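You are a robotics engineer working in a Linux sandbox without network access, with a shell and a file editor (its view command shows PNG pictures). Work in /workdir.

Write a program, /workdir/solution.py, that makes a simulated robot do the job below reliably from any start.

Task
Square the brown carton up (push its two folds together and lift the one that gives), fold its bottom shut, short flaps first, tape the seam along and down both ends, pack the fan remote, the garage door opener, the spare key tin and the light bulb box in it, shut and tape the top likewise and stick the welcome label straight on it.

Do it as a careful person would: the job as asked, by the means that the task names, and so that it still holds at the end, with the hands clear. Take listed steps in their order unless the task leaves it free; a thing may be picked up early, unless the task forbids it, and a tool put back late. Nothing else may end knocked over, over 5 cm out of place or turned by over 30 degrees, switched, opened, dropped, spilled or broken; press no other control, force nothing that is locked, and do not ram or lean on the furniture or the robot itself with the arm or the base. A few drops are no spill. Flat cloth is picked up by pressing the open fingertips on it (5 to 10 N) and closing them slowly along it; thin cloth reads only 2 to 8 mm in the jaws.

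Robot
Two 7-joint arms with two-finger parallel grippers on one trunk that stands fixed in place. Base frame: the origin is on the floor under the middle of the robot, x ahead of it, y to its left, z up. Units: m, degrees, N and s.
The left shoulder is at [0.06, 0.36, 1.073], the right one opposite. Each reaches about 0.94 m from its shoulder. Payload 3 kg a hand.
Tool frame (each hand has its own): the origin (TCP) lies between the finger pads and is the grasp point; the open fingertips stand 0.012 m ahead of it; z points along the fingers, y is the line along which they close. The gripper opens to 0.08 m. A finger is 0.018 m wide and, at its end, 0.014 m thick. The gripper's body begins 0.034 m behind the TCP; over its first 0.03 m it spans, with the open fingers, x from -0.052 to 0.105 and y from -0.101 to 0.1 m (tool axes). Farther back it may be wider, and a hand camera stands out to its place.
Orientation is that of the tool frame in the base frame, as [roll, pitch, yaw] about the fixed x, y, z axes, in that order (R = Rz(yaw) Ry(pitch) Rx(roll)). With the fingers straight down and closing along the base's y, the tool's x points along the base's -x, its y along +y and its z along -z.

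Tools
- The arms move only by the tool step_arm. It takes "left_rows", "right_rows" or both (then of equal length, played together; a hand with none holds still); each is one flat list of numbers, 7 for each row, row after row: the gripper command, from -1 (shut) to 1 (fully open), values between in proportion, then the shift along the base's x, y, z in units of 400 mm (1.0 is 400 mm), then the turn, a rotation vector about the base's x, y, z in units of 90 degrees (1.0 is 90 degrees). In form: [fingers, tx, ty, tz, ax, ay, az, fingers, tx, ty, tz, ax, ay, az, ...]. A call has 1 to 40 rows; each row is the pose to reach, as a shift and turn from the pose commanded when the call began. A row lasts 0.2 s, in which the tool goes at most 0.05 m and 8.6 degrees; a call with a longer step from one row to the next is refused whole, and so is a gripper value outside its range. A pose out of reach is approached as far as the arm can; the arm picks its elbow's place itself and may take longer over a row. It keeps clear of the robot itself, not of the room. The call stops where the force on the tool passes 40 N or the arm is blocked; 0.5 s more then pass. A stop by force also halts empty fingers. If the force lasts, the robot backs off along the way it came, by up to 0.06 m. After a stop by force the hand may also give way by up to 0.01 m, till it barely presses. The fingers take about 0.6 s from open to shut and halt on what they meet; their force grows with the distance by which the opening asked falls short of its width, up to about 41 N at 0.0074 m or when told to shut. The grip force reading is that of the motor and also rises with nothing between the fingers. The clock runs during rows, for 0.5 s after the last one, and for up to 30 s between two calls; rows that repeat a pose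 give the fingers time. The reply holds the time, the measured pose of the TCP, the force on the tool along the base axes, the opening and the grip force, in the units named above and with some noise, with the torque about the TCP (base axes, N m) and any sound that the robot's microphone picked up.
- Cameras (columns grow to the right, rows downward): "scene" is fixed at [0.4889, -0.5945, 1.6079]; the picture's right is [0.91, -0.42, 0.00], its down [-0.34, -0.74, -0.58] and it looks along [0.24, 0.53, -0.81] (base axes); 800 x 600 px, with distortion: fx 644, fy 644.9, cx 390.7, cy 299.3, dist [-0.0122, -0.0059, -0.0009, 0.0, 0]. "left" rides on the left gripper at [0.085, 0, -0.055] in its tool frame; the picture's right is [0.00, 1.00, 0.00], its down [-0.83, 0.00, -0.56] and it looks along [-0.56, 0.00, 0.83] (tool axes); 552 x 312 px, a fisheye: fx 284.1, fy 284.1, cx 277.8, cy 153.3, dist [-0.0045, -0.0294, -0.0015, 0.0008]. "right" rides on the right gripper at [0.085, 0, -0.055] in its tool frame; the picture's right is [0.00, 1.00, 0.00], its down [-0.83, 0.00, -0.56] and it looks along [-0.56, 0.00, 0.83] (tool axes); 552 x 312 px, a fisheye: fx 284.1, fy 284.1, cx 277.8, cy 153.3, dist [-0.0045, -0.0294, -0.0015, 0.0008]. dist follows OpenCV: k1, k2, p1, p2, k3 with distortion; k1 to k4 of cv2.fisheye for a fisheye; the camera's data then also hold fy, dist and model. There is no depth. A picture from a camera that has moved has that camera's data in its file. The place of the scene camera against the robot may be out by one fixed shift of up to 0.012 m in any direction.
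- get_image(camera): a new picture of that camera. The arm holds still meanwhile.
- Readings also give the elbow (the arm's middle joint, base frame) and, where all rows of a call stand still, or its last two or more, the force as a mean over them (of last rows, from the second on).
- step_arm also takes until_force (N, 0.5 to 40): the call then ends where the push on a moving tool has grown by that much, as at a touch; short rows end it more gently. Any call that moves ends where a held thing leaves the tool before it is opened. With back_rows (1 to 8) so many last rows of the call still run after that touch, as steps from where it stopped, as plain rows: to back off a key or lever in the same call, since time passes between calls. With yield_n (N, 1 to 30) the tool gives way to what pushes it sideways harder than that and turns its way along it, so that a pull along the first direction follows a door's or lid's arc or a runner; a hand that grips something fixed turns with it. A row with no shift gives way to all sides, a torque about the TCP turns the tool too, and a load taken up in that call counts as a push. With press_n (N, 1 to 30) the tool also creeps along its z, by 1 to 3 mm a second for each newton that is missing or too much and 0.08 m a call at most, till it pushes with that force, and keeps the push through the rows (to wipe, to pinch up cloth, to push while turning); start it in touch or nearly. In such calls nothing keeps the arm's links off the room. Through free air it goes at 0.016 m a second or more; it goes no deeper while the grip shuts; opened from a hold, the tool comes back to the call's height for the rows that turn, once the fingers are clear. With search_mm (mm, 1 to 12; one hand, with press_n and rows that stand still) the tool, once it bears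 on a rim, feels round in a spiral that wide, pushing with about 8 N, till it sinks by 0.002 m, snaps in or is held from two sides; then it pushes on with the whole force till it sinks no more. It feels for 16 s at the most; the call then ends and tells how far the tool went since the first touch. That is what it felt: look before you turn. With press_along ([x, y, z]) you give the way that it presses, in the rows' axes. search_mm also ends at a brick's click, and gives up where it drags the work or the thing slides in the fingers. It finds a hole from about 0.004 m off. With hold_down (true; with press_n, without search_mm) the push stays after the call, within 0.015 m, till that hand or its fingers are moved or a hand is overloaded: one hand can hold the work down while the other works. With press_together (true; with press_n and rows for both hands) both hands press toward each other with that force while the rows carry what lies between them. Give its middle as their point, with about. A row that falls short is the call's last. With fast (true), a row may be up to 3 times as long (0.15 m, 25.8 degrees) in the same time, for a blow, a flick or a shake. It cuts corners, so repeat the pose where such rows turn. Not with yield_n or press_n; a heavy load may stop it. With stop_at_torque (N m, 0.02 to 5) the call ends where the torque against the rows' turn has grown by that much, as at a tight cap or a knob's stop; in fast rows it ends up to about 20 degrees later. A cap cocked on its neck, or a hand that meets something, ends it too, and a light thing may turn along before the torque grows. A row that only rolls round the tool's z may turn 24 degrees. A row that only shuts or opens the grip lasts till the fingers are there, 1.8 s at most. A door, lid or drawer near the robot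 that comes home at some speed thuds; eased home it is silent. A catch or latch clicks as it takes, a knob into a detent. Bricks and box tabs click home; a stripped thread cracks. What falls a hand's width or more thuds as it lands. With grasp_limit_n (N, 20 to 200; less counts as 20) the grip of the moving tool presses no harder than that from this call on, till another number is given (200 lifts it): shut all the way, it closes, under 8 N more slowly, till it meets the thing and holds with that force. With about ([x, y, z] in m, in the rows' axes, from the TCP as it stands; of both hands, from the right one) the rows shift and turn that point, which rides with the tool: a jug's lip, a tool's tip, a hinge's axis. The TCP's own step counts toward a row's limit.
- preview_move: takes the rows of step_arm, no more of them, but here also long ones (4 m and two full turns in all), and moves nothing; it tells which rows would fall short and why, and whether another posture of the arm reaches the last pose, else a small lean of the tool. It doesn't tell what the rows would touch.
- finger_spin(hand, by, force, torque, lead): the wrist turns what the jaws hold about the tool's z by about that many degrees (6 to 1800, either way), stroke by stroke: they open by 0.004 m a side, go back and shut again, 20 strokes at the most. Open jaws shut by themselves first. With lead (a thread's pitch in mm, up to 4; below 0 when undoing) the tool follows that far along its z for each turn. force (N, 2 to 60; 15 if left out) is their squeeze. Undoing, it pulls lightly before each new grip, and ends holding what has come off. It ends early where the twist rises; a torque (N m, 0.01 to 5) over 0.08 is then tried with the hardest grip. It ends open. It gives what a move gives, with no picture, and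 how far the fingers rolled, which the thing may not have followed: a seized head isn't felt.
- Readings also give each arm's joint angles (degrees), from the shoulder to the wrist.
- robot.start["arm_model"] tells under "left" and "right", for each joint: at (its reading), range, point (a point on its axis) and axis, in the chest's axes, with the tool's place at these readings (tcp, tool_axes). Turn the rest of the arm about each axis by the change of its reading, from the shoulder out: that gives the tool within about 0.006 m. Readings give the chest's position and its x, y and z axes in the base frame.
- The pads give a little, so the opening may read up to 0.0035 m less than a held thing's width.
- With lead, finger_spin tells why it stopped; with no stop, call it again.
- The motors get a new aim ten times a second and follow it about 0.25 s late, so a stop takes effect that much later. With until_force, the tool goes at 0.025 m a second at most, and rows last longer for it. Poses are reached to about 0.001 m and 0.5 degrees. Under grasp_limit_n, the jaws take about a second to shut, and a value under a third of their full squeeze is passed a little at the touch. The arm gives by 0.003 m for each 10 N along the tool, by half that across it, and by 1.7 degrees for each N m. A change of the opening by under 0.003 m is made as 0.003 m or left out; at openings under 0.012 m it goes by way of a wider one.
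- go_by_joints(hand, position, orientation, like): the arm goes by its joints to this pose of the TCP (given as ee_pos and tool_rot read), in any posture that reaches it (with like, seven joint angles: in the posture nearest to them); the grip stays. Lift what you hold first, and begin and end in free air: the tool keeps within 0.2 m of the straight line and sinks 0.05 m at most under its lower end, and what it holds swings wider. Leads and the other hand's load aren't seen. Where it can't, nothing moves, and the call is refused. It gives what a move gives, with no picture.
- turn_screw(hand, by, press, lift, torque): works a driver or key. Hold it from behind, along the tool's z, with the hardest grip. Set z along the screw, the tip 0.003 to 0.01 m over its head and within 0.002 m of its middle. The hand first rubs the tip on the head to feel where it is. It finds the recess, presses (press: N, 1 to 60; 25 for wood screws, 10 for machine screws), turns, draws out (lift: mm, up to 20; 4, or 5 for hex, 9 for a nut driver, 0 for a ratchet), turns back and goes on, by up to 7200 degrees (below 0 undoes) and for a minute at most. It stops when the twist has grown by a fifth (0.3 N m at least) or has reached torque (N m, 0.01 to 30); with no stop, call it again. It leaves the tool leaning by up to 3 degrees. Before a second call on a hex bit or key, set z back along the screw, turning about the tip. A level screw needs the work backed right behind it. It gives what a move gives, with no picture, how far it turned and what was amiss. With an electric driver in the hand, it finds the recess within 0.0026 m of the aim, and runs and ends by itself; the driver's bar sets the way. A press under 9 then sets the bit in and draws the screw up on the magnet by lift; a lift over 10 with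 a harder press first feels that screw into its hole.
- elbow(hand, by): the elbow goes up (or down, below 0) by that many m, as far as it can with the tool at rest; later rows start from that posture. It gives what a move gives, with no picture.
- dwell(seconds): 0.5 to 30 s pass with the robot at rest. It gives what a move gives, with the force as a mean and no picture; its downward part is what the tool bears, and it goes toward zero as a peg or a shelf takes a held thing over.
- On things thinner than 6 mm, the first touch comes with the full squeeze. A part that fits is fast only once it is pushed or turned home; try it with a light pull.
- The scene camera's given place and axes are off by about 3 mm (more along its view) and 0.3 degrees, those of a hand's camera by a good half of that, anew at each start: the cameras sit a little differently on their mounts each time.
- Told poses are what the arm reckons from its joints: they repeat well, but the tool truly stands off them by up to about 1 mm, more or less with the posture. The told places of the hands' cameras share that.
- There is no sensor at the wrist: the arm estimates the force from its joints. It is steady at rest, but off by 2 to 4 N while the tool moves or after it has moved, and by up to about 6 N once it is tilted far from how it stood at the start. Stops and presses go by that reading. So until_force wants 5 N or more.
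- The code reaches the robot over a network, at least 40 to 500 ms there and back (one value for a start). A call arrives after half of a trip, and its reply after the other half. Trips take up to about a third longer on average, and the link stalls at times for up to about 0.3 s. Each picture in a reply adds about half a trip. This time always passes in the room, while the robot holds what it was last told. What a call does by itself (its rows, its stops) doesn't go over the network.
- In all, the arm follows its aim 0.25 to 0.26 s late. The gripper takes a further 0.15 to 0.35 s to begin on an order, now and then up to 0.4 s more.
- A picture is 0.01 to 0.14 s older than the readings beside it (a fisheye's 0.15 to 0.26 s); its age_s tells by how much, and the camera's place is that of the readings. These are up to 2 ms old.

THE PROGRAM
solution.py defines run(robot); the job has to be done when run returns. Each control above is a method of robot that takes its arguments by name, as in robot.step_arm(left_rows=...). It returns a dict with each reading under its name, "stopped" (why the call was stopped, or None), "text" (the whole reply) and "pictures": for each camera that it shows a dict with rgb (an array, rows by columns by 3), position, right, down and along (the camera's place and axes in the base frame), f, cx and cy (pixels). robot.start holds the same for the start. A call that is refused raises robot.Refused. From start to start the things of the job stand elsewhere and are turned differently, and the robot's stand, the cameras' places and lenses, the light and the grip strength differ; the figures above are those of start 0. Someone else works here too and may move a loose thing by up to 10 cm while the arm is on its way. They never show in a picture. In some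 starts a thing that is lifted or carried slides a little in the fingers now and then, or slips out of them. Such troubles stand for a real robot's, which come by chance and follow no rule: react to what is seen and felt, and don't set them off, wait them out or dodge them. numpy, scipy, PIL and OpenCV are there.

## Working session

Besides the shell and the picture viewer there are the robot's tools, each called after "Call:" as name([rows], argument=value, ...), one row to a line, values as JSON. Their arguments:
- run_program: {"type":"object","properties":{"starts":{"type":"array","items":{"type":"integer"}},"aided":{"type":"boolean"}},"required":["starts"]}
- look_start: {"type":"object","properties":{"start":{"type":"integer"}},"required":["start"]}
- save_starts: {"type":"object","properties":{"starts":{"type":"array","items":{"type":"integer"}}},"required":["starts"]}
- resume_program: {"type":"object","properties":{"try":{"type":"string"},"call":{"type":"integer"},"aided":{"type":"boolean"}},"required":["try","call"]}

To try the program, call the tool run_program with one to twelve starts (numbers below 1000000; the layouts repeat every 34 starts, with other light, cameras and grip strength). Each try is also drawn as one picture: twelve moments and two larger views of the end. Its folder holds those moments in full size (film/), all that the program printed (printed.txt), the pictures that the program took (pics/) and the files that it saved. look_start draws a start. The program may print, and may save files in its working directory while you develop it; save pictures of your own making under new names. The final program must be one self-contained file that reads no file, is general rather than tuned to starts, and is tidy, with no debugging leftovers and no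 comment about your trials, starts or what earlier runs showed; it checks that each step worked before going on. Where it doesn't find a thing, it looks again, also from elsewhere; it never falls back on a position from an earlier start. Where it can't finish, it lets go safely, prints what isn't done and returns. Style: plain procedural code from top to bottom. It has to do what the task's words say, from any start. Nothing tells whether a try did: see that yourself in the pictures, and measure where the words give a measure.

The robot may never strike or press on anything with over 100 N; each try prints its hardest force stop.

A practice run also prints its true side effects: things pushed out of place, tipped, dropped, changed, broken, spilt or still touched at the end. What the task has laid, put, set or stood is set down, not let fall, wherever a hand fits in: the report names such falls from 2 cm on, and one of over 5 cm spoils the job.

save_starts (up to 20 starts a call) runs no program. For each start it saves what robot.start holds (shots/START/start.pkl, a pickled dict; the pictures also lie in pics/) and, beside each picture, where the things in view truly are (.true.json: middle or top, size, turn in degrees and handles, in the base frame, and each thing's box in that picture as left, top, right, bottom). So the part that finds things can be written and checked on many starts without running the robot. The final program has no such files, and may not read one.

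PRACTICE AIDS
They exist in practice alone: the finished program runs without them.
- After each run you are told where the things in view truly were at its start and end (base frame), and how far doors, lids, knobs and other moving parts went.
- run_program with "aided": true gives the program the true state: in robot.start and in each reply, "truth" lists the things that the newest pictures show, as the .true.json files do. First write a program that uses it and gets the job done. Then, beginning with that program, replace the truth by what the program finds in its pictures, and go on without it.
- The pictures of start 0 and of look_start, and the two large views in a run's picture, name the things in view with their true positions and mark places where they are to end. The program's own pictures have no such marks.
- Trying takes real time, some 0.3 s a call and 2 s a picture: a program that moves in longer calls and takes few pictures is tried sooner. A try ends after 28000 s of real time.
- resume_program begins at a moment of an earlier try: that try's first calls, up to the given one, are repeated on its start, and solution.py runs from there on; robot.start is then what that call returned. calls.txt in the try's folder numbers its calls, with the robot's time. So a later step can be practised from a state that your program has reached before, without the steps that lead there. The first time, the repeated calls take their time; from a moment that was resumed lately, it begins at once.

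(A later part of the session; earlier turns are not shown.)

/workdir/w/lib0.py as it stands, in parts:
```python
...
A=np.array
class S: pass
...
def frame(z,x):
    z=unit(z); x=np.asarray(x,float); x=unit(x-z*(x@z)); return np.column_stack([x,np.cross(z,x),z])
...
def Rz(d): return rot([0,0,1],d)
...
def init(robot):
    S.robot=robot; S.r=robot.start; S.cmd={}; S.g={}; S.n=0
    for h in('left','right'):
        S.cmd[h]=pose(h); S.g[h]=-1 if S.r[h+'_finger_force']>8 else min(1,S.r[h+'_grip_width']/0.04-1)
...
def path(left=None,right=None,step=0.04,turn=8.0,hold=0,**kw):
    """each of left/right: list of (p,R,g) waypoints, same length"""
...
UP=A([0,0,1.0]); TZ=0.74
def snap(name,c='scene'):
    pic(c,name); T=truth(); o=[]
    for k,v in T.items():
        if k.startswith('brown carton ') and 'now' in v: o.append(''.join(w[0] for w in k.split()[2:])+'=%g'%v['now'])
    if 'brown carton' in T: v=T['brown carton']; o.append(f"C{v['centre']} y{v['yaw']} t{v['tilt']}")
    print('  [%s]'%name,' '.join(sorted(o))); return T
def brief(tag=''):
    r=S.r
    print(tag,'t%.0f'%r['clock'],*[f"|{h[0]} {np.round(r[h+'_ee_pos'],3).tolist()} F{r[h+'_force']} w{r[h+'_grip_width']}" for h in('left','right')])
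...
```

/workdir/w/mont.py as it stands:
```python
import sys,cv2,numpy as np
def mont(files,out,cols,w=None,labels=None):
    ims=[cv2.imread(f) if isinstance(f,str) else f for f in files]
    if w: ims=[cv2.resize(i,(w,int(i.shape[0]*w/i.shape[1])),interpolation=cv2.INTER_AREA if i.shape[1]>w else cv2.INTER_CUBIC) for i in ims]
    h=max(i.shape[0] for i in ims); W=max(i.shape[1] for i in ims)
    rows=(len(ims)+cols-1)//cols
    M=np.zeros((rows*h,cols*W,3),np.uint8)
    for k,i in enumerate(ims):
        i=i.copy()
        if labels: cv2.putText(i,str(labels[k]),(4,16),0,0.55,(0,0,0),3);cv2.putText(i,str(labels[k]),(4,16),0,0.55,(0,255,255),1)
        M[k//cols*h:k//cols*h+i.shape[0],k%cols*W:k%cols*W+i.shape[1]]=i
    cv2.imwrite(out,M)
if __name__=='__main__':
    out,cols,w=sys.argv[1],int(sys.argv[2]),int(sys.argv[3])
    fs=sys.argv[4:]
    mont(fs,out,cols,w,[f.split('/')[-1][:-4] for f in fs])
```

Call:
resume_program(try="runs/015_start19", call=76, aided=true)

```text
start 19: the program ran to its end; ended at 141 s after 32 calls; force stops 8, the hardest at 48 N; side effects: none; picture: runs/016_start19/film.png
truly, at the start (base frame, m): brown carton middle [0.634, -0.133, 0.742], turned -83.0 degrees; fan remote middle [0.723, 0.176, 0.75], turned -26.0 degrees; brown carton inside top [0.59, -0.139, 0.823], turned -83.0 degrees; garage door opener middle [0.478, 0.138, 0.75], turned 42.0 degrees; spare key tin middle [0.593, 0.082, 0.752], turned 43.0 degrees; light bulb box middle [0.679, 0.067, 0.759], turned -82.0 degrees; welcome label middle [0.821, 0.051, 0.815], turned -100.0 degrees; globe bulb middle [0.53, 0.438, 0.772], turned -90.0 degrees; brown carton back bottom flap middle [0.564, -0.304, 0.751], turned to 0.0 degrees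 (shut 90.0, open 0.0); brown carton back wall middle [0.654, -0.292, 0.751], turned to 178.0 degrees (shut 90.0, open 0.0); brown carton right bottom flap middle [0.571, -0.333, 0.745], turned to -0.0 degrees (shut 90.0, open 0.0); brown carton right wall middle [0.658, -0.322, 0.745], turned to 2.0 degrees (shut 90.0, open 0.0); finial nut middle [0.53, 0.482, 0.774], turned -90.0 degrees; brown carton back top flap middle [0.745, -0.28, 0.751], turned to 0.0 degrees (shut 90.0, open 0.0); center post middle [0.53, 0.525, 0.791], turned -90.0 degrees; brown carton right top flap middle [0.745, -0.311, 0.745], turned to -0.0 degrees (shut 90.0, open 0.0)
truly, at the end (base frame, m): brown carton middle [0.576, -0.301, 0.871], turned -4.0 degrees; fan remote middle [0.723, 0.176, 0.75], turned -26.0 degrees; brown carton inside top [0.582, -0.22, 0.916], turned -4.0 degrees; garage door opener middle [0.478, 0.138, 0.75], turned 42.0 degrees; spare key tin middle [0.593, 0.082, 0.752], turned 43.0 degrees; light bulb box middle [0.681, 0.067, 0.759], turned -80.0 degrees; welcome label middle [0.821, 0.051, 0.815], turned -100.0 degrees; brown carton back bottom flap middle [0.616, -0.147, 0.963], turned to 5.9 degrees (shut 90.0, open 0.0); brown carton right bottom flap middle [0.708, -0.23, 0.959], turned to -0.8 degrees (shut 90.0, open 0.0); brown carton front bottom flap middle [0.576, -0.301, 0.963], turned to -0.2 degrees (shut 90.0, open 0.0); brown carton left bottom flap middle [0.484, -0.214, 0.959], turned to -0.4 degrees (shut 90.0, open 0.0); brown carton back wall middle [0.616, -0.142, 0.871], turned to 100.5 degrees (shut 90.0, open 0.0); brown carton right wall middle [0.707, -0.23, 0.871], turned to 79.5 degrees (shut 90.0, open 0.0); brown carton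 left wall middle [0.484, -0.214, 0.871], turned to 79.5 degrees (shut 90.0, open 0.0); brown carton back top flap middle [0.616, -0.145, 0.78], turned to 3.9 degrees (shut 90.0, open 0.0); brown carton right top flap middle [0.708, -0.23, 0.784], turned to -0.8 degrees (shut 90.0, open 0.0)
truly, parts that move: brown carton back bottom flap turns from 90 (shut) to 0 (open) degrees: 0 at the start, -0.2 to 7.4 on the way, 5.9 at the end; brown carton back wall turns from 90 (shut) to 0 (open) degrees: 178 at the start, 88.8 to 178 on the way, 100.5 at the end; brown carton right bottom flap turns from 90 (shut) to 0 (open) degrees: -0 at the start, -1.2 to 0.1 on the way, -0.8 at the end; brown carton right wall turns from 90 (shut) to 0 (open) degrees: 2 at the start, 2 to 91.2 on the way, 79.5 at the end; brown carton back top flap turns from 90 (shut) to 0 (open) degrees: 0 at the start, -1.2 to 7.4 on the way, 3.9 at the end; brown carton right top flap turns from 90 (shut) to 0 (open) degrees: -0 at the start, -0.8 to -0 on the way, -0.8 at the end; brown carton left wall turns from 90 (shut) to 0 (open) degrees: 81.8 at the start, 75.2 to 91.2 on the way, 79.5 at the end; brown carton left top flap turns from 90 (shut) to 0 (open) degrees: 0 at the start, 0 to 0 on the way, 0 at the end
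8 fbf=-0.2 ftf=-1.2 lbf=1.9 ltf=0 lw=75.2 rbf=-0
  [c1] C[0.593, -0.291, 0.871] y0.0 t90 bbf=0 bw=104.7 fbf=-0.2 ftf=1.2 lbf=-0.4 ltf=0 lw=75.3 rbf=-0 rw=75.3
out t127 [0.7, -0.188, 0.994] F [0.3, 0.2, -0.1] w 0.0
   stopped: stopped in row 16 (right hand): the force on the tool passed its limit at 40 N (the readings are from after the stop); the commanded pose is now the measured one
90 t131 [0.648, -0.185, 0.973] F [-2.2, 0.0, 3.8] w 0.0 stopped in row 16 (right hand): the force on the tool passed its limit at 40 N (the readings are from after the stop); the commanded pose is now the measured one
  [a-1] C[0.589, -0.295, 0.873] y0.0 t90 bbf=-0.2 btf=0.1 bw=101.1 fbf=-0.2 lbf=-0.4 lw=78.9 rbf=-0.2 rtf=-0 rw=78.9
   stopped: stopped in row 10 (right hand): the force on the tool passed its limit at 44 N (the readings are from after the stop); the commanded pose is now the measured one
-0.01 t134 [0.647, -0.184, 0.968] F [-0.8, 0.0, 6.5] w 0.0 stopped in row 10 (right hand): the force on the tool passed its limit at 44 N (the readings are from after the stop); the commanded pose is now the measured one
  [b-1] C[0.583, -0.301, 0.873] y-2.0 t90 bbf=-0.2 btf=-0.1 bw=100.8 fbf=-0.2 lbf=-0.4 lw=79.2 rbf=0.1 rtf=-0 rw=79.2
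   stopped: stopped in row 9 (right hand): the force on the tool passed its limit at 40 N (the readings are from after the stop); the commanded pose is now the measured one
-0.02 t136 [0.648, -0.184, 0.967] F [-3.2, -1.9, 9.3] w 0.0 stopped in row 9 (right hand): the force on the tool passed its limit at 40 N (the readings are from after the stop); the commanded pose is now the measured one
  [b-1] C[0.579, -0.304, 0.873] y-4.0 t90 bbf=1.4 btf=0.7 bw=100.7 fbf=-0.2 lbf=-0.4 lw=79.3 rbf=-0.6 rtf=-0.4 rw=79.3
   stopped: stopped in row 9 (right hand): the force on the tool passed its limit at 43 N (the readings are from after the stop); the commanded pose is now the measured one
-0.028 t138 [0.648, -0.182, 0.964] F [-3.4, 0.0, 11.8] w 0.0 stopped in row 9 (right hand): the force on the tool passed its limit at 43 N (the readings are from after the stop); the commanded pose is now the measured one
  [b-1] C[0.578, -0.293, 0.873] y-5.0 t91 bbf=7.4 btf=7.4 bw=100.7 fbf=-0.2 lbf=-0.4 lw=79.3 rbf=-1.2 rtf=-0.8 rw=79.3
  [c-1] C[0.576, -0.301, 0.871] y-4.0 t90 bbf=5.9 btf=3.9 bw=100.5 fbf=-0.2 lbf=-0.4 lw=79.5 rbf=-0.8 rtf=-0.8 rw=79.5
  [s1] C[0.576, -0.301, 0.871] y-4.0 t90 bbf=5.9 btf=3.9 bw=100.5 fbf=-0.2 lbf=-0.4 lw=79.5 rbf=-0.8 rtf=-0.8 rw=79.5
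```

```bash
cd /workdir; ls; ls w runs; cat w/lib0.py
```

```text
pics
runs
shots
solution.py
start0
w
runs:
002_start1
004_start1
005_start1
006_start19
007_start19
008_start19
009_start19
010_start19
011_start19
012_start19
013_start19
014_start19
015_start19
016_start19

w:
b.png
dev.py
e1.py
geo.py
kin.py
lib0.py
m0.png
m1.png
m2.png
mont.py
t.png
import math, time, json, pickle
import numpy as np, cv2
from scipy.spatial.transform import Rotation as Rot, Slerp
A=np.array
class S: pass
def unit(v):
    v=np.asarray(v,float); return v/np.linalg.norm(v)
def frame(z,x):
    z=unit(z); x=np.asarray(x,float); x=unit(x-z*(x@z)); return np.column_stack([x,np.cross(z,x),z])
def rot(ax,deg): return Rot.from_rotvec(unit(ax)*math.radians(deg)).as_matrix()
def Rz(d): return rot([0,0,1],d)
def Ry(d): return rot([0,1,0],d)
def Rx(d): return rot([1,0,0],d)
DOWN=frame([0,0,-1],[-1,0,0])
def init(robot):
    S.robot=robot; S.r=robot.start; S.cmd={}; S.g={}; S.n=0
    for h in('left','right'):
        S.cmd[h]=pose(h); S.g[h]=-1 if S.r[h+'_finger_force']>8 else min(1,S.r[h+'_grip_width']/0.04-1)
def pose(h,r=None):
    r=r or S.r
    return A(r[h+'_ee_pos'],float),Rot.from_euler('xyz',r[h+'_tool_rot'],degrees=True).as_matrix()
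def show(tag=''):
    r=S.r
    print(tag,'t',r['clock'],'STOP '+str(r['stopped']) if r['stopped'] else '',*[f"| {h[0]} {r[h+'_ee_pos']} {r[h+'_tool_rot']} F{r[h+'_force']} w{r[h+'_grip_width']} g{r[h+'_finger_force']}" for h in('left','right')])
def path(left=None,right=None,step=0.04,turn=8.0,hold=0,**kw):
    """each of left/right: list of (p,R,g) waypoints, same length"""
    W={h:w for h,w in(('left',left),('right',right)) if w is not None}
    n=len(next(iter(W.values())))
    seq={h:[] for h in W}; cur={h:(*S.cmd[h],S.g[h]) for h in W}
    for i in range(n):
        tg={}
        m=1
        for h in W:
            p,R,g=W[h][i]
            p=cur[h][0] if p is None else A(p,float); R=cur[h][1] if R is None else R; g=cur[h][2] if g is None else g
            tg[h]=(p,R,g)
            m=max(m,math.ceil(np.linalg.norm(p-cur[h][0])/step-1e-6),math.ceil(np.degrees(Rot.from_matrix(R@cur[h][1].T).magnitude())/turn-1e-6))
        for h in W:
            p,R,g=tg[h]; rv=Rot.from_matrix(R@cur[h][1].T).as_rotvec()
            for k in range(1,m+1):
                seq[h].append((cur[h][0]+(p-cur[h][0])*k/m,Rot.from_rotvec(rv*k/m).as_matrix()@cur[h][1],g))
            cur[h]=tg[h]
    for h in W: seq[h]+=[seq[h][-1]]*hold
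    N=len(seq[h]); i=0
    while i<N:
        j=min(N,i+40)
        for h in W:
            for k in range(i,j):
                if Rot.from_matrix(seq[h][k][1]@S.cmd[h][1].T).magnitude()>2.9: j=k;break
        args={}
        for h in W:
            rows=[]
            for p,R,g in seq[h][i:j]:
                rows+=[float(g),*((p-S.cmd[h][0])/0.4),*(Rot.from_matrix(R@S.cmd[h][1].T).as_rotvec()/(math.pi/2))]
            args[h+'_rows']=[float(v) for v in rows]
        S.r=S.robot.step_arm(**args,**kw); S.n+=1
        for h in W:
            S.g[h]=seq[h][j-1][2]
            p,R=pose(h)
            if S.r['stopped'] or any(k in kw for k in('press_n','yield_n')) or np.linalg.norm(p-seq[h][j-1][0])>0.015:
                S.cmd[h]=(p,R)
            else: S.cmd[h]=seq[h][j-1][:2]
        if S.r['stopped']:
            print('   stopped:',S.r['stopped']); return False
        i=j
    return True
def go(h,p=None,R=None,g=None,**kw): return path(**{h:[(p,R,g)]},**kw)
def joints(h,p,R,like=None):
    kw={} if like is None else dict(like=[float(v) for v in like])
    S.r=S.robot.go_by_joints(hand=h,position=[float(v) for v in p],orientation=[float(v) for v in Rot.from_matrix(R).as_euler('xyz',degrees=True)],**kw)
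    S.cmd[h]=pose(h)
def pic(c,name=None):
    S.r=S.robot.get_image(camera=c); P=S.r['pictures'][c]
    if name:
        cv2.imwrite(name+'.png',P['rgb'][...,::-1]); pickle.dump(P,open(name+'.pkl','wb'))
    return P
def truth(r=None):
    t=(r or S.r).get('truth') or []
    if isinstance(t,dict): t=t.get('things',t)
    return {x['name']:x for x in t}
def aim(h,eye,target,up):
    """tool pose that puts the camera at eye looking at target; picture's up toward up"""
    al=unit(A(target,float)-A(eye,float)); dn=-A(up,float); dn=unit(dn-al*(dn@al))
    C=np.column_stack([np.cross(dn,al),dn,al])
    Ct=np.column_stack([[0,1,0],unit([-0.827,0,-0.562]),unit([-0.562,0,0.827])])
    R=C@Ct.T
    return A(eye,float)-R@A([0.085,0,-0.055]),R
UP=A([0,0,1.0]); TZ=0.74
def snap(name,c='scene'):
    pic(c,name); T=truth(); o=[]
    for k,v in T.items():
        if k.startswith('brown carton ') and 'now' in v: o.append(''.join(w[0] for w in k.split()[2:])+'=%g'%v['now'])
    if 'brown carton' in T: v=T['brown carton']; o.append(f"C{v['centre']} y{v['yaw']} t{v['tilt']}")
    print('  [%s]'%name,' '.join(sorted(o))); return T
def brief(tag=''):
    r=S.r
    print(tag,'t%.0f'%r['clock'],*[f"|{h[0]} {np.round(r[h+'_ee_pos'],3).tolist()} F{r[h+'_force']} w{r[h+'_grip_width']}" for h in('left','right')])
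def extra():
    return [l for l in S.r['text'].split('\n') if not l.startswith(('left','right','chest','clock','stops so','taken'))]
def rb(tag='',h='right'):
    r=S.r; print(tag,'t%.0f'%r['clock'],np.round(r[h+'_ee_pos'],3).tolist(),'F',r[h+'_force'],'w',r[h+'_grip_width'],*extra())
```

```bash
cd /workdir; cat w/e1.py; cat runs/016_start19/printed.txt | head -80; ls runs/016_start19 runs/016_start19/film; cat w/geo.py w/dev.py w/kin.py
```

```text
def run(robot):
    init(robot)
    C0=A([0.600,-0.1955,0]); C1=A([0.555,-0.20,0])
    path(left=[([0.55,0.15,1.12],None,None),([0.45,0.25,1.12],DOWN,None)],right=[([0.62,-0.40,1.15],None,None),([0.52,-0.25,1.12],Rz(-84)@DOWN,None)])
    def hp(C,yaw,z): 
        Q=Rz(yaw); return C+Q@[0,-0.0815,0]+UP*z,Q@DOWN
    go('right',*hp(C0,-84,1.05),0.0); go('right',*hp(C0,-84,0.992),step=0.015); go('right',g=-1,hold=4); rb()
    path(right=[(*hp(C0+(C1-C0)*k,-84*(1-k),0.992),None) for k in np.linspace(0,1,15)[1:]],turn=6); rb()
    go('right',g=0,hold=3); go('right',*hp(C1,0,1.06)); rb()
    go('right',C1+[0,0,1.13],g=-1); snap('s0','right')
    for sg in(1,-1):
        s=A([sg,0,0.0]); H=C1-s*0.112+UP*0.918; side=A([0,-1.0,0])
        xdir=math.cos(math.radians(33))*side-math.sin(math.radians(33))*s
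        R=rot(np.cross(s,UP),12)@frame(-UP,xdir)
        def tip(u,v): return H+s*u+UP*v-side*0.012-R[:,2]*0.012,R,-1
        path(right=[tip(-0.03,0.14),tip(-0.03,0.065)]); rb('out')
        L=[tip(r*math.sin(math.radians(f))-0.017,r*math.cos(math.radians(f))+0.003) for f,r in zip(np.linspace(0,90,10),np.linspace(0.065,0.05,10))]
        path(right=L,step=0.01); rb(90); snap(f'a{sg}','right')
        for dz in(-0.01,-0.02,-0.028):
            path(right=[tip(0.042,dz)],step=0.004); rb(dz); snap(f'b{sg}','right')
        path(right=[tip(0.035,0.02),tip(0.03,0.15)],step=0.02); snap(f'c{sg}','right')
    snap('s1')
 t101 [0.52, -0.205, 0.992] F [1.1, 1.0, 0.7] w 0.0031
 t105 [0.555, -0.281, 0.992] F [-1.2, -0.1, -0.7] w 0.0031
 t108 [0.555, -0.281, 1.06] F [-0.6, 0.2, 0.2] w 0.04
  [s0] C[0.555, -0.281, 0.871] y0.0 t90 bbf=0 bw=104.4 fbf=0 ftf=0.6 lbf=0 ltf=0 lw=75.6 rbf=-0 rw=75.6
out t112 [0.41, -0.188, 0.995] F [-1.1, 0.0, 0.0] w 0.0
   stopped: stopped in row 16 (right hand): the force on the tool passed its limit at 48 N (the readings are from after the stop); the commanded pose is now the measured one
90 t116 [0.479, -0.187, 0.959] F [-2.0, 0.9, 2.3] w 0.0 stopped in row 16 (right hand): the force on the tool passed its limit at 48 N (the readings are from after the stop); the commanded pose is now the measured one
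  [a1] C[0.592, -0.287, 0.871] y1.0 t90 bbf=0 btf=1.1 bw=104.8 fbf=0 ftf=-1 lbf=1.2 ltf=0 lw=75.2 rbf=-0
   stopped: stopped in row 7 (right hand): the force on the tool passed its limit at 40 N (the readings are from after the stop); the commanded pose is now the measured one
-0.01 t118 [0.484, -0.185, 0.958] F [-3.0, -1.3, 4.7] w 0.0 stopped in row 7 (right hand): the force on the tool passed its limit at 40 N (the readings are from after the stop); the commanded pose is now the measured one
  [b1] C[0.594, -0.286, 0.871] y1.0 t90 bbf=0 btf=1.5 bw=104.7 fbf=-0.2 ftf=-1.1 lbf=1.8 ltf=0 lw=75.3 rbf=-0
   stopped: stopped in row 7 (right hand): the force on the tool passed its limit at 48 N (the readings are from after the stop); the commanded pose is now the measured one
-0.02 t120 [0.488, -0.185, 0.958] F [-1.1, -1.1, 6.6] w 0.0 stopped in row 7 (right hand): the force on the tool passed its limit at 48 N (the readings are from after the stop); the commanded pose is now the measured one
  [b1] C[0.595, -0.286, 0.871] y0.0 t90 bbf=0 btf=1.4 bw=104.8 fbf=-0.2 ftf=-1.2 lbf=1.9 ltf=0 lw=75.2 rbf=-0
   stopped: stopped in row 7 (right hand): the force on the tool passed its limit at 47 N (the readings are from after the stop); the commanded pose is now the measured one
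-0.028 t122 [0.49, -0.184, 0.958] F [-1.0, -1.3, 4.7] w 0.0 stopped in row 7 (right hand): the force on the tool passed its limit at 47 N (the readings are from after the stop); the commanded pose is now the measured one
  [b1] C[0.597, -0.286, 0.871] y0.0 t90 bbf=0 btf=1.4 bw=104.8 fbf=-0.2 ftf=-1.2 lbf=1.9 ltf=0 lw=75.2 rbf=-0
  [c1] C[0.593, -0.291, 0.871] y0.0 t90 bbf=0 bw=104.7 fbf=-0.2 ftf=1.2 lbf=-0.4 ltf=0 lw=75.3 rbf=-0 rw=75.3
out t127 [0.7, -0.188, 0.994] F [0.3, 0.2, -0.1] w 0.0
   stopped: stopped in row 16 (right hand): the force on the tool passed its limit at 40 N (the readings are from after the stop); the commanded pose is now the measured one
90 t131 [0.648, -0.185, 0.973] F [-2.2, 0.0, 3.8] w 0.0 stopped in row 16 (right hand): the force on the tool passed its limit at 40 N (the readings are from after the stop); the commanded pose is now the measured one
  [a-1] C[0.589, -0.295, 0.873] y0.0 t90 bbf=-0.2 btf=0.1 bw=101.1 fbf=-0.2 lbf=-0.4 lw=78.9 rbf=-0.2 rtf=-0 rw=78.9
   stopped: stopped in row 10 (right hand): the force on the tool passed its limit at 44 N (the readings are from after the stop); the commanded pose is now the measured one
-0.01 t134 [0.647, -0.184, 0.968] F [-0.8, 0.0, 6.5] w 0.0 stopped in row 10 (right hand): the force on the tool passed its limit at 44 N (the readings are from after the stop); the commanded pose is now the measured one
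  [b-1] C[0.583, -0.301, 0.873] y-2.0 t90 bbf=-0.2 btf=-0.1 bw=100.8 fbf=-0.2 lbf=-0.4 lw=79.2 rbf=0.1 rtf=-0 rw=79.2
   stopped: stopped in row 9 (right hand): the force on the tool passed its limit at 40 N (the readings are from after the stop); the commanded pose is now the measured one
-0.02 t136 [0.648, -0.184, 0.967] F [-3.2, -1.9, 9.3] w 0.0 stopped in row 9 (right hand): the force on the tool passed its limit at 40 N (the readings are from after the stop); the commanded pose is now the measured one
  [b-1] C[0.579, -0.304, 0.873] y-4.0 t90 bbf=1.4 btf=0.7 bw=100.7 fbf=-0.2 lbf=-0.4 lw=79.3 rbf=-0.6 rtf=-0.4 rw=79.3
   stopped: stopped in row 9 (right hand): the force on the tool passed its limit at 43 N (the readings are from after the stop); the commanded pose is now the measured one
-0.028 t138 [0.648, -0.182, 0.964] F [-3.4, 0.0, 11.8] w 0.0 stopped in row 9 (right hand): the force on the tool passed its limit at 43 N (the readings are from after the stop); the commanded pose is now the measured one
  [b-1] C[0.578, -0.293, 0.873] y-5.0 t91 bbf=7.4 btf=7.4 bw=100.7 fbf=-0.2 lbf=-0.4 lw=79.3 rbf=-1.2 rtf=-0.8 rw=79.3
  [c-1] C[0.576, -0.301, 0.871] y-4.0 t90 bbf=5.9 btf=3.9 bw=100.5 fbf=-0.2 lbf=-0.4 lw=79.5 rbf=-0.8 rtf=-0.8 rw=79.5
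  [s1] C[0.576, -0.301, 0.871] y-4.0 t90 bbf=5.9 btf=3.9 bw=100.5 fbf=-0.2 lbf=-0.4 lw=79.5 rbf=-0.8 rtf=-0.8 rw=79.5
runs/016_start19:
a-1.pkl
a-1.png
a1.pkl
a1.png
b-1.pkl
b-1.png
b1.pkl
b1.png
c-1.pkl
c-1.png
c1.pkl
c1.png
calls.txt
film
film.png
pics
printed.txt
s0.pkl
s0.png
s1.pkl
s1.png
solution.py

runs/016_start19/film:
00_65s.png
01_71s.png
02_84s.png
03_90s.png
04_90s.png
05_96s.png
06_112s.png
07_118s.png
08_124s.png
09_131s.png
10_141s.png
11_141s.png
def project(P,X):
    X=np.asarray(X,float); d=X-P['position']
    x,y,z=d@P['right'],d@P['down'],d@P['along']
    k=P['dist']
    if P['model']=='fisheye':
        r=np.hypot(x,y); t=np.arctan2(r,z); t2=t*t
        s=t*(1+t2*(k[0]+t2*(k[1]+t2*(k[2]+t2*k[3]))))/np.maximum(r,1e-9)
        u,v=x*s,y*s; bad=t>1.15
    else:
        zz=np.maximum(z,1e-6); a,b=x/zz,y/zz; r2=a*a+b*b; bad=(z<0.01)|(r2>1.2)
        r2=np.minimum(r2,1.2); s=1+r2*(k[0]+r2*(k[1]+r2*k[4]))
        u=a*s+2*k[2]*a*b+k[3]*(r2+2*a*a); v=b*s+k[2]*(r2+2*b*b)+2*k[3]*a*b
    uv=np.stack([P['cx']+P['f']*u,P['cy']+P['fy']*v],-1)
    return np.where(np.asarray(bad)[...,None],-1000.0,uv)
def rays(P,uv):
    uv=np.asarray(uv,float); u=(uv[...,0]-P['cx'])/P['f']; v=(uv[...,1]-P['cy'])/P['fy']; k=P['dist']
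    if P['model']=='fisheye':
        r=np.maximum(np.hypot(u,v),1e-9); t=r.copy()
        for _ in range(12):
            t2=t*t; t=r/(1+t2*(k[0]+t2*(k[1]+t2*(k[2]+t2*k[3]))))
        x,y,z=u/r*np.sin(t),v/r*np.sin(t),np.cos(t)
    else:
        x,y=u,v
        for _ in range(8):
            r2=x*x+y*y; s=1+r2*(k[0]+r2*(k[1]+r2*k[4]))
            x,y=(u-2*k[2]*x*y-k[3]*(r2+2*x*x))/s,(v-k[2]*(r2+2*y*y)-2*k[3]*x*y)/s
        z=np.ones_like(x)
    d=x[...,None]*P['right']+y[...,None]*P['down']+z[...,None]*P['along']
    return d/np.linalg.norm(d,axis=-1,keepdims=True)
def onplane(P,uv,z):
    d=rays(P,uv); return P['position']+d*((z-P['position'][2])/d[...,2])[...,None]
def warp(P,o,ex,ey,w,h,res):
    i,j=np.meshgrid(np.arange(w),np.arange(h))
    X=np.asarray(o,float)+res*(i[...,None]*np.asarray(ex,float)+j[...,None]*np.asarray(ey,float))
    uv=project(P,X).astype(np.float32)
    return cv2.remap(P['rgb'],uv[...,0],uv[...,1],cv2.INTER_LINEAR)
import os
for f in('lib0','geo','kin'):
    p=f'/workdir/w/{f}.py'
    if os.path.exists(p): exec(open(p).read())
from mont import mont
def start(s): return pickle.load(open(f'/workdir/shots/{s}/start.pkl','rb'))
def tru(s):
    T={}
    for c in ['scene','left','right']:
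        for t in json.load(open(f'/workdir/shots/{s}/pics/000_{c}.true.json'))['things']: T[t['name']]=t
    return T
def load(f):
    if f.endswith('.pkl'): return pickle.load(open(f,'rb'))
    P={k:(A(v) if isinstance(v,list) else v) for k,v in json.load(open(f[:-4]+'.json')).items()}
    P['rgb']=cv2.imread(f[:-4]+'.png')[...,::-1].copy(); return P
np.set_printoptions(precision=4,suppress=True,linewidth=160)
def rodr(a,t):
    c,s=math.cos(t),math.sin(t); x,y,z=a; C=1-c
    return A([[c+x*x*C,x*y*C-z*s,x*z*C+y*s],[y*x*C+z*s,c+y*y*C,y*z*C-x*s],[z*x*C-y*s,z*y*C+x*s,c+z*z*C]])
class Arm:
    def __init__(s,st,h):
        m=st['arm_model'][h]; c=A(st['chest position']); s.h=h
        s.q0=np.radians(m['at']); s.lo,s.hi=np.radians(m['range']).T
        s.pt=A(m['point'])+c; s.ax=A([unit(a) for a in m['axis']]); s.tcp=A(m['tcp'])+c; s.R=A(m['tool_axes']).T
    def fk(s,q):
        R=np.eye(3); t=np.zeros(3); P=[];X=[]
        for i in range(7):
            P.append(R@s.pt[i]+t); X.append(R@s.ax[i])
            Ri=rodr(s.ax[i],q[i]-s.q0[i]); t=t+R@(s.pt[i]-Ri@s.pt[i]); R=R@Ri
        return R@s.tcp+t,R@s.R,A(P),A(X)
    def ik(s,p,R,q,it=60,margin=0.03):
        q=q.copy()
        for _ in range(it):
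            p1,R1,P,X=s.fk(q)
            e=np.r_[p-p1,0.25*Rot.from_matrix(R@R1.T).as_rotvec()]
            n=np.linalg.norm(e)
            if n<3e-4: break
            J=np.vstack([np.cross(X,p1-P).T,0.25*X.T]); w=np.ones(7)
            for _ in range(3):
                Jw=J*w; dq=Jw.T@np.linalg.solve(Jw@Jw.T+4e-4*np.eye(6),e*min(1,0.1/n))
                bad=((q<=s.lo+margin+1e-6)&(dq<0))|((q>=s.hi-margin-1e-6)&(dq>0))
                if not bad.any(): break
                w[bad]=0
            q=np.clip(q+dq*min(1,0.3/max(1e-9,abs(dq).max())),s.lo+margin,s.hi-margin)
        return q,n
```

View /workdir/runs/016_start19/film.png

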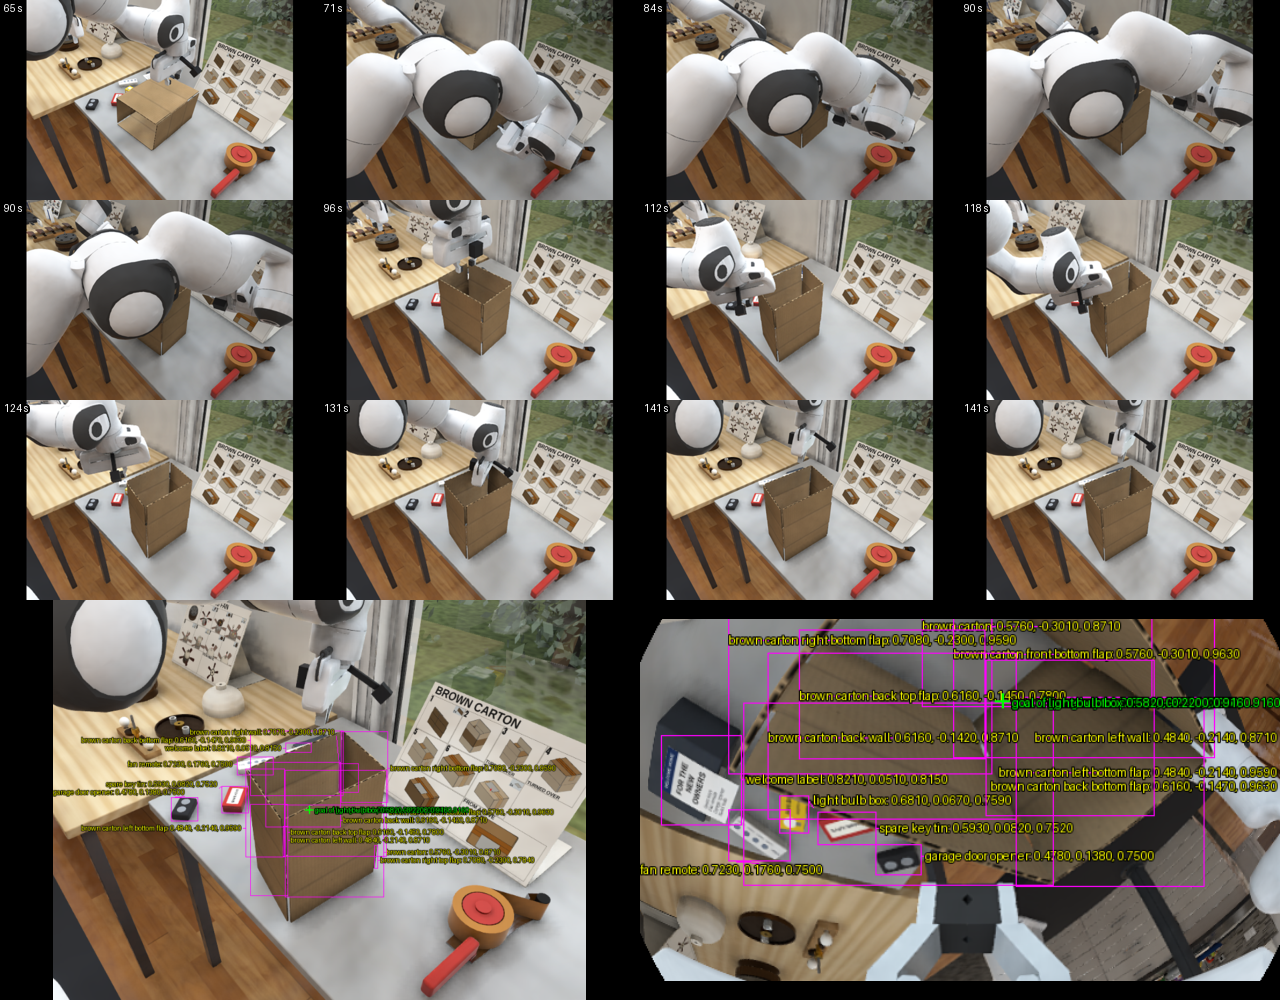

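```bash
cd /workdir; python w/mont.py w/t.png 2 552 runs/016_start19/s0.png runs/016_start19/a1.png runs/016_start19/c1.png runs/016_start19/a-1.png; cat w/mont.py
```

```text
import sys,cv2,numpy as np
def mont(files,out,cols,w=None,labels=None):
    ims=[cv2.imread(f) if isinstance(f,str) else f for f in files]
    if w: ims=[cv2.resize(i,(w,int(i.shape[0]*w/i.shape[1])),interpolation=cv2.INTER_AREA if i.shape[1]>w else cv2.INTER_CUBIC) for i in ims]
    h=max(i.shape[0] for i in ims); W=max(i.shape[1] for i in ims)
    rows=(len(ims)+cols-1)//cols
    M=np.zeros((rows*h,cols*W,3),np.uint8)
    for k,i in enumerate(ims):
        i=i.copy()
        if labels: cv2.putText(i,str(labels[k]),(4,16),0,0.55,(0,0,0),3);cv2.putText(i,str(labels[k]),(4,16),0,0.55,(0,255,255),1)
        M[k//cols*h:k//cols*h+i.shape[0],k%cols*W:k%cols*W+i.shape[1]]=i
    cv2.imwrite(out,M)
if __name__=='__main__':
    out,cols,w=sys.argv[1],int(sys.argv[2]),int(sys.argv[3])
    fs=sys.argv[4:]
    mont(fs,out,cols,w,[f.split('/')[-1][:-4] for f in fs])
```

View /workdir/w/t.png

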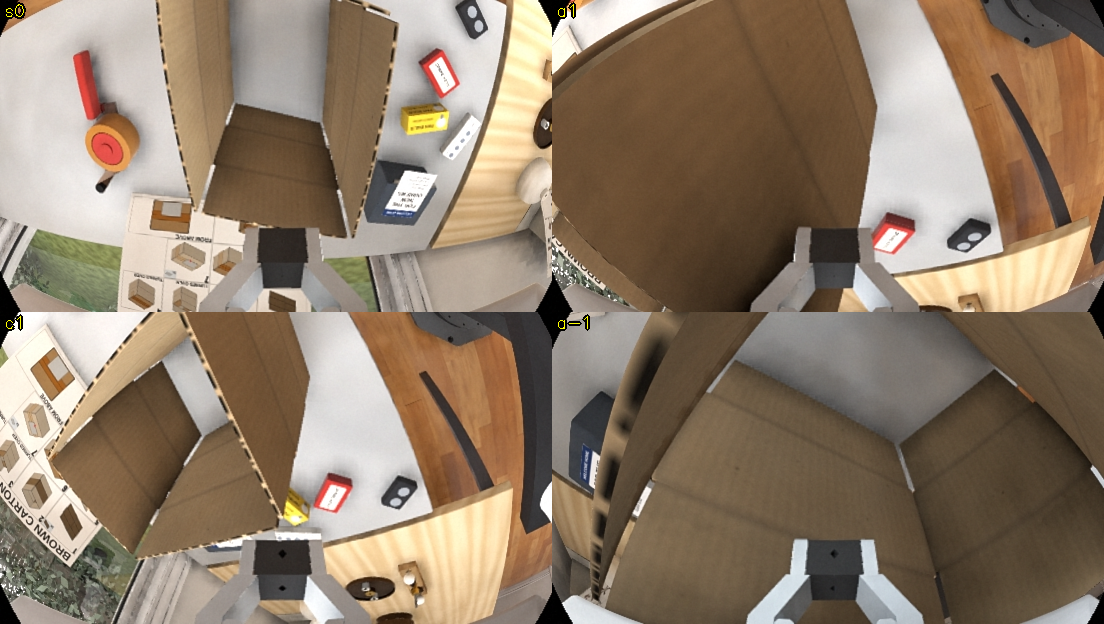

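```bash
cd /workdir
cat > w/e1.py <<'E'
def flap_pose(H,s,n,f,r,th=55,ph=25,across=-0.01):
    t,p,fr=math.radians(th),math.radians(ph),math.radians(f)
    z=math.cos(t)*s-math.sin(t)*UP; yu=math.sin(t)*s+math.cos(t)*UP
    R=frame(z,math.cos(p)*n-math.sin(p)*yu)
    d=math.sin(fr)*s+math.cos(fr)*UP; nf=-math.cos(fr)*s+math.sin(fr)*UP
    reach=0.009*abs(R[:,0]@nf)+0.014*abs(R[:,1]@nf)
    tip=H+r*d+nf*(0.002+reach)+n*across
    return tip-0.012*z,R,-1
def run(robot):
    init(robot); brief()
    C=A([0.600,-0.1955,0]); e=Rz(-84)@[1,0,0]; n=-np.cross(UP,e)
    sd={'left':e,'right':-e}
    def fp(f,r,back=0,up=0):
        o={}
        for h,s in sd.items():
            p,R,g=flap_pose(C-s*0.112+UP*0.918,s,n,f,r); o[h]=(p-s*back+UP*up,R,g)
        return o
    def mv(L,**kw): return path(left=[o['left'] for o in L],right=[o['right'] for o in L],**kw)
    mv([{h:(S.cmd[h][0]-s*0.04+UP*0.03,None,None) for h,s in sd.items()}])
    mv([fp(0,0.06,0.08,0.04),fp(0,0.06,0.02)]); brief('pre'); snap('s0','right')
    rr=lambda f: np.interp(f,[0,90,140],[0.06,0.04,0.033])
    for fm in (60,100,120,135):
        mv([fp(f,rr(f)) for f in np.arange(10,fm+1,10 if fm!=135 else 12.5)],step=0.01,hold=1); brief(fm); snap(f'a{fm}','right')
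        mv([fp(f,rr(f)) for f in np.arange(fm-15,-1,-15)],step=0.02); brief('back'); snap(f'b{fm}','right')
    mv([fp(0,0.06,0.06,0.06)]); snap('s1')
E
cat w/lib0.py w/e1.py > solution.py
```

```text
(no output)
```

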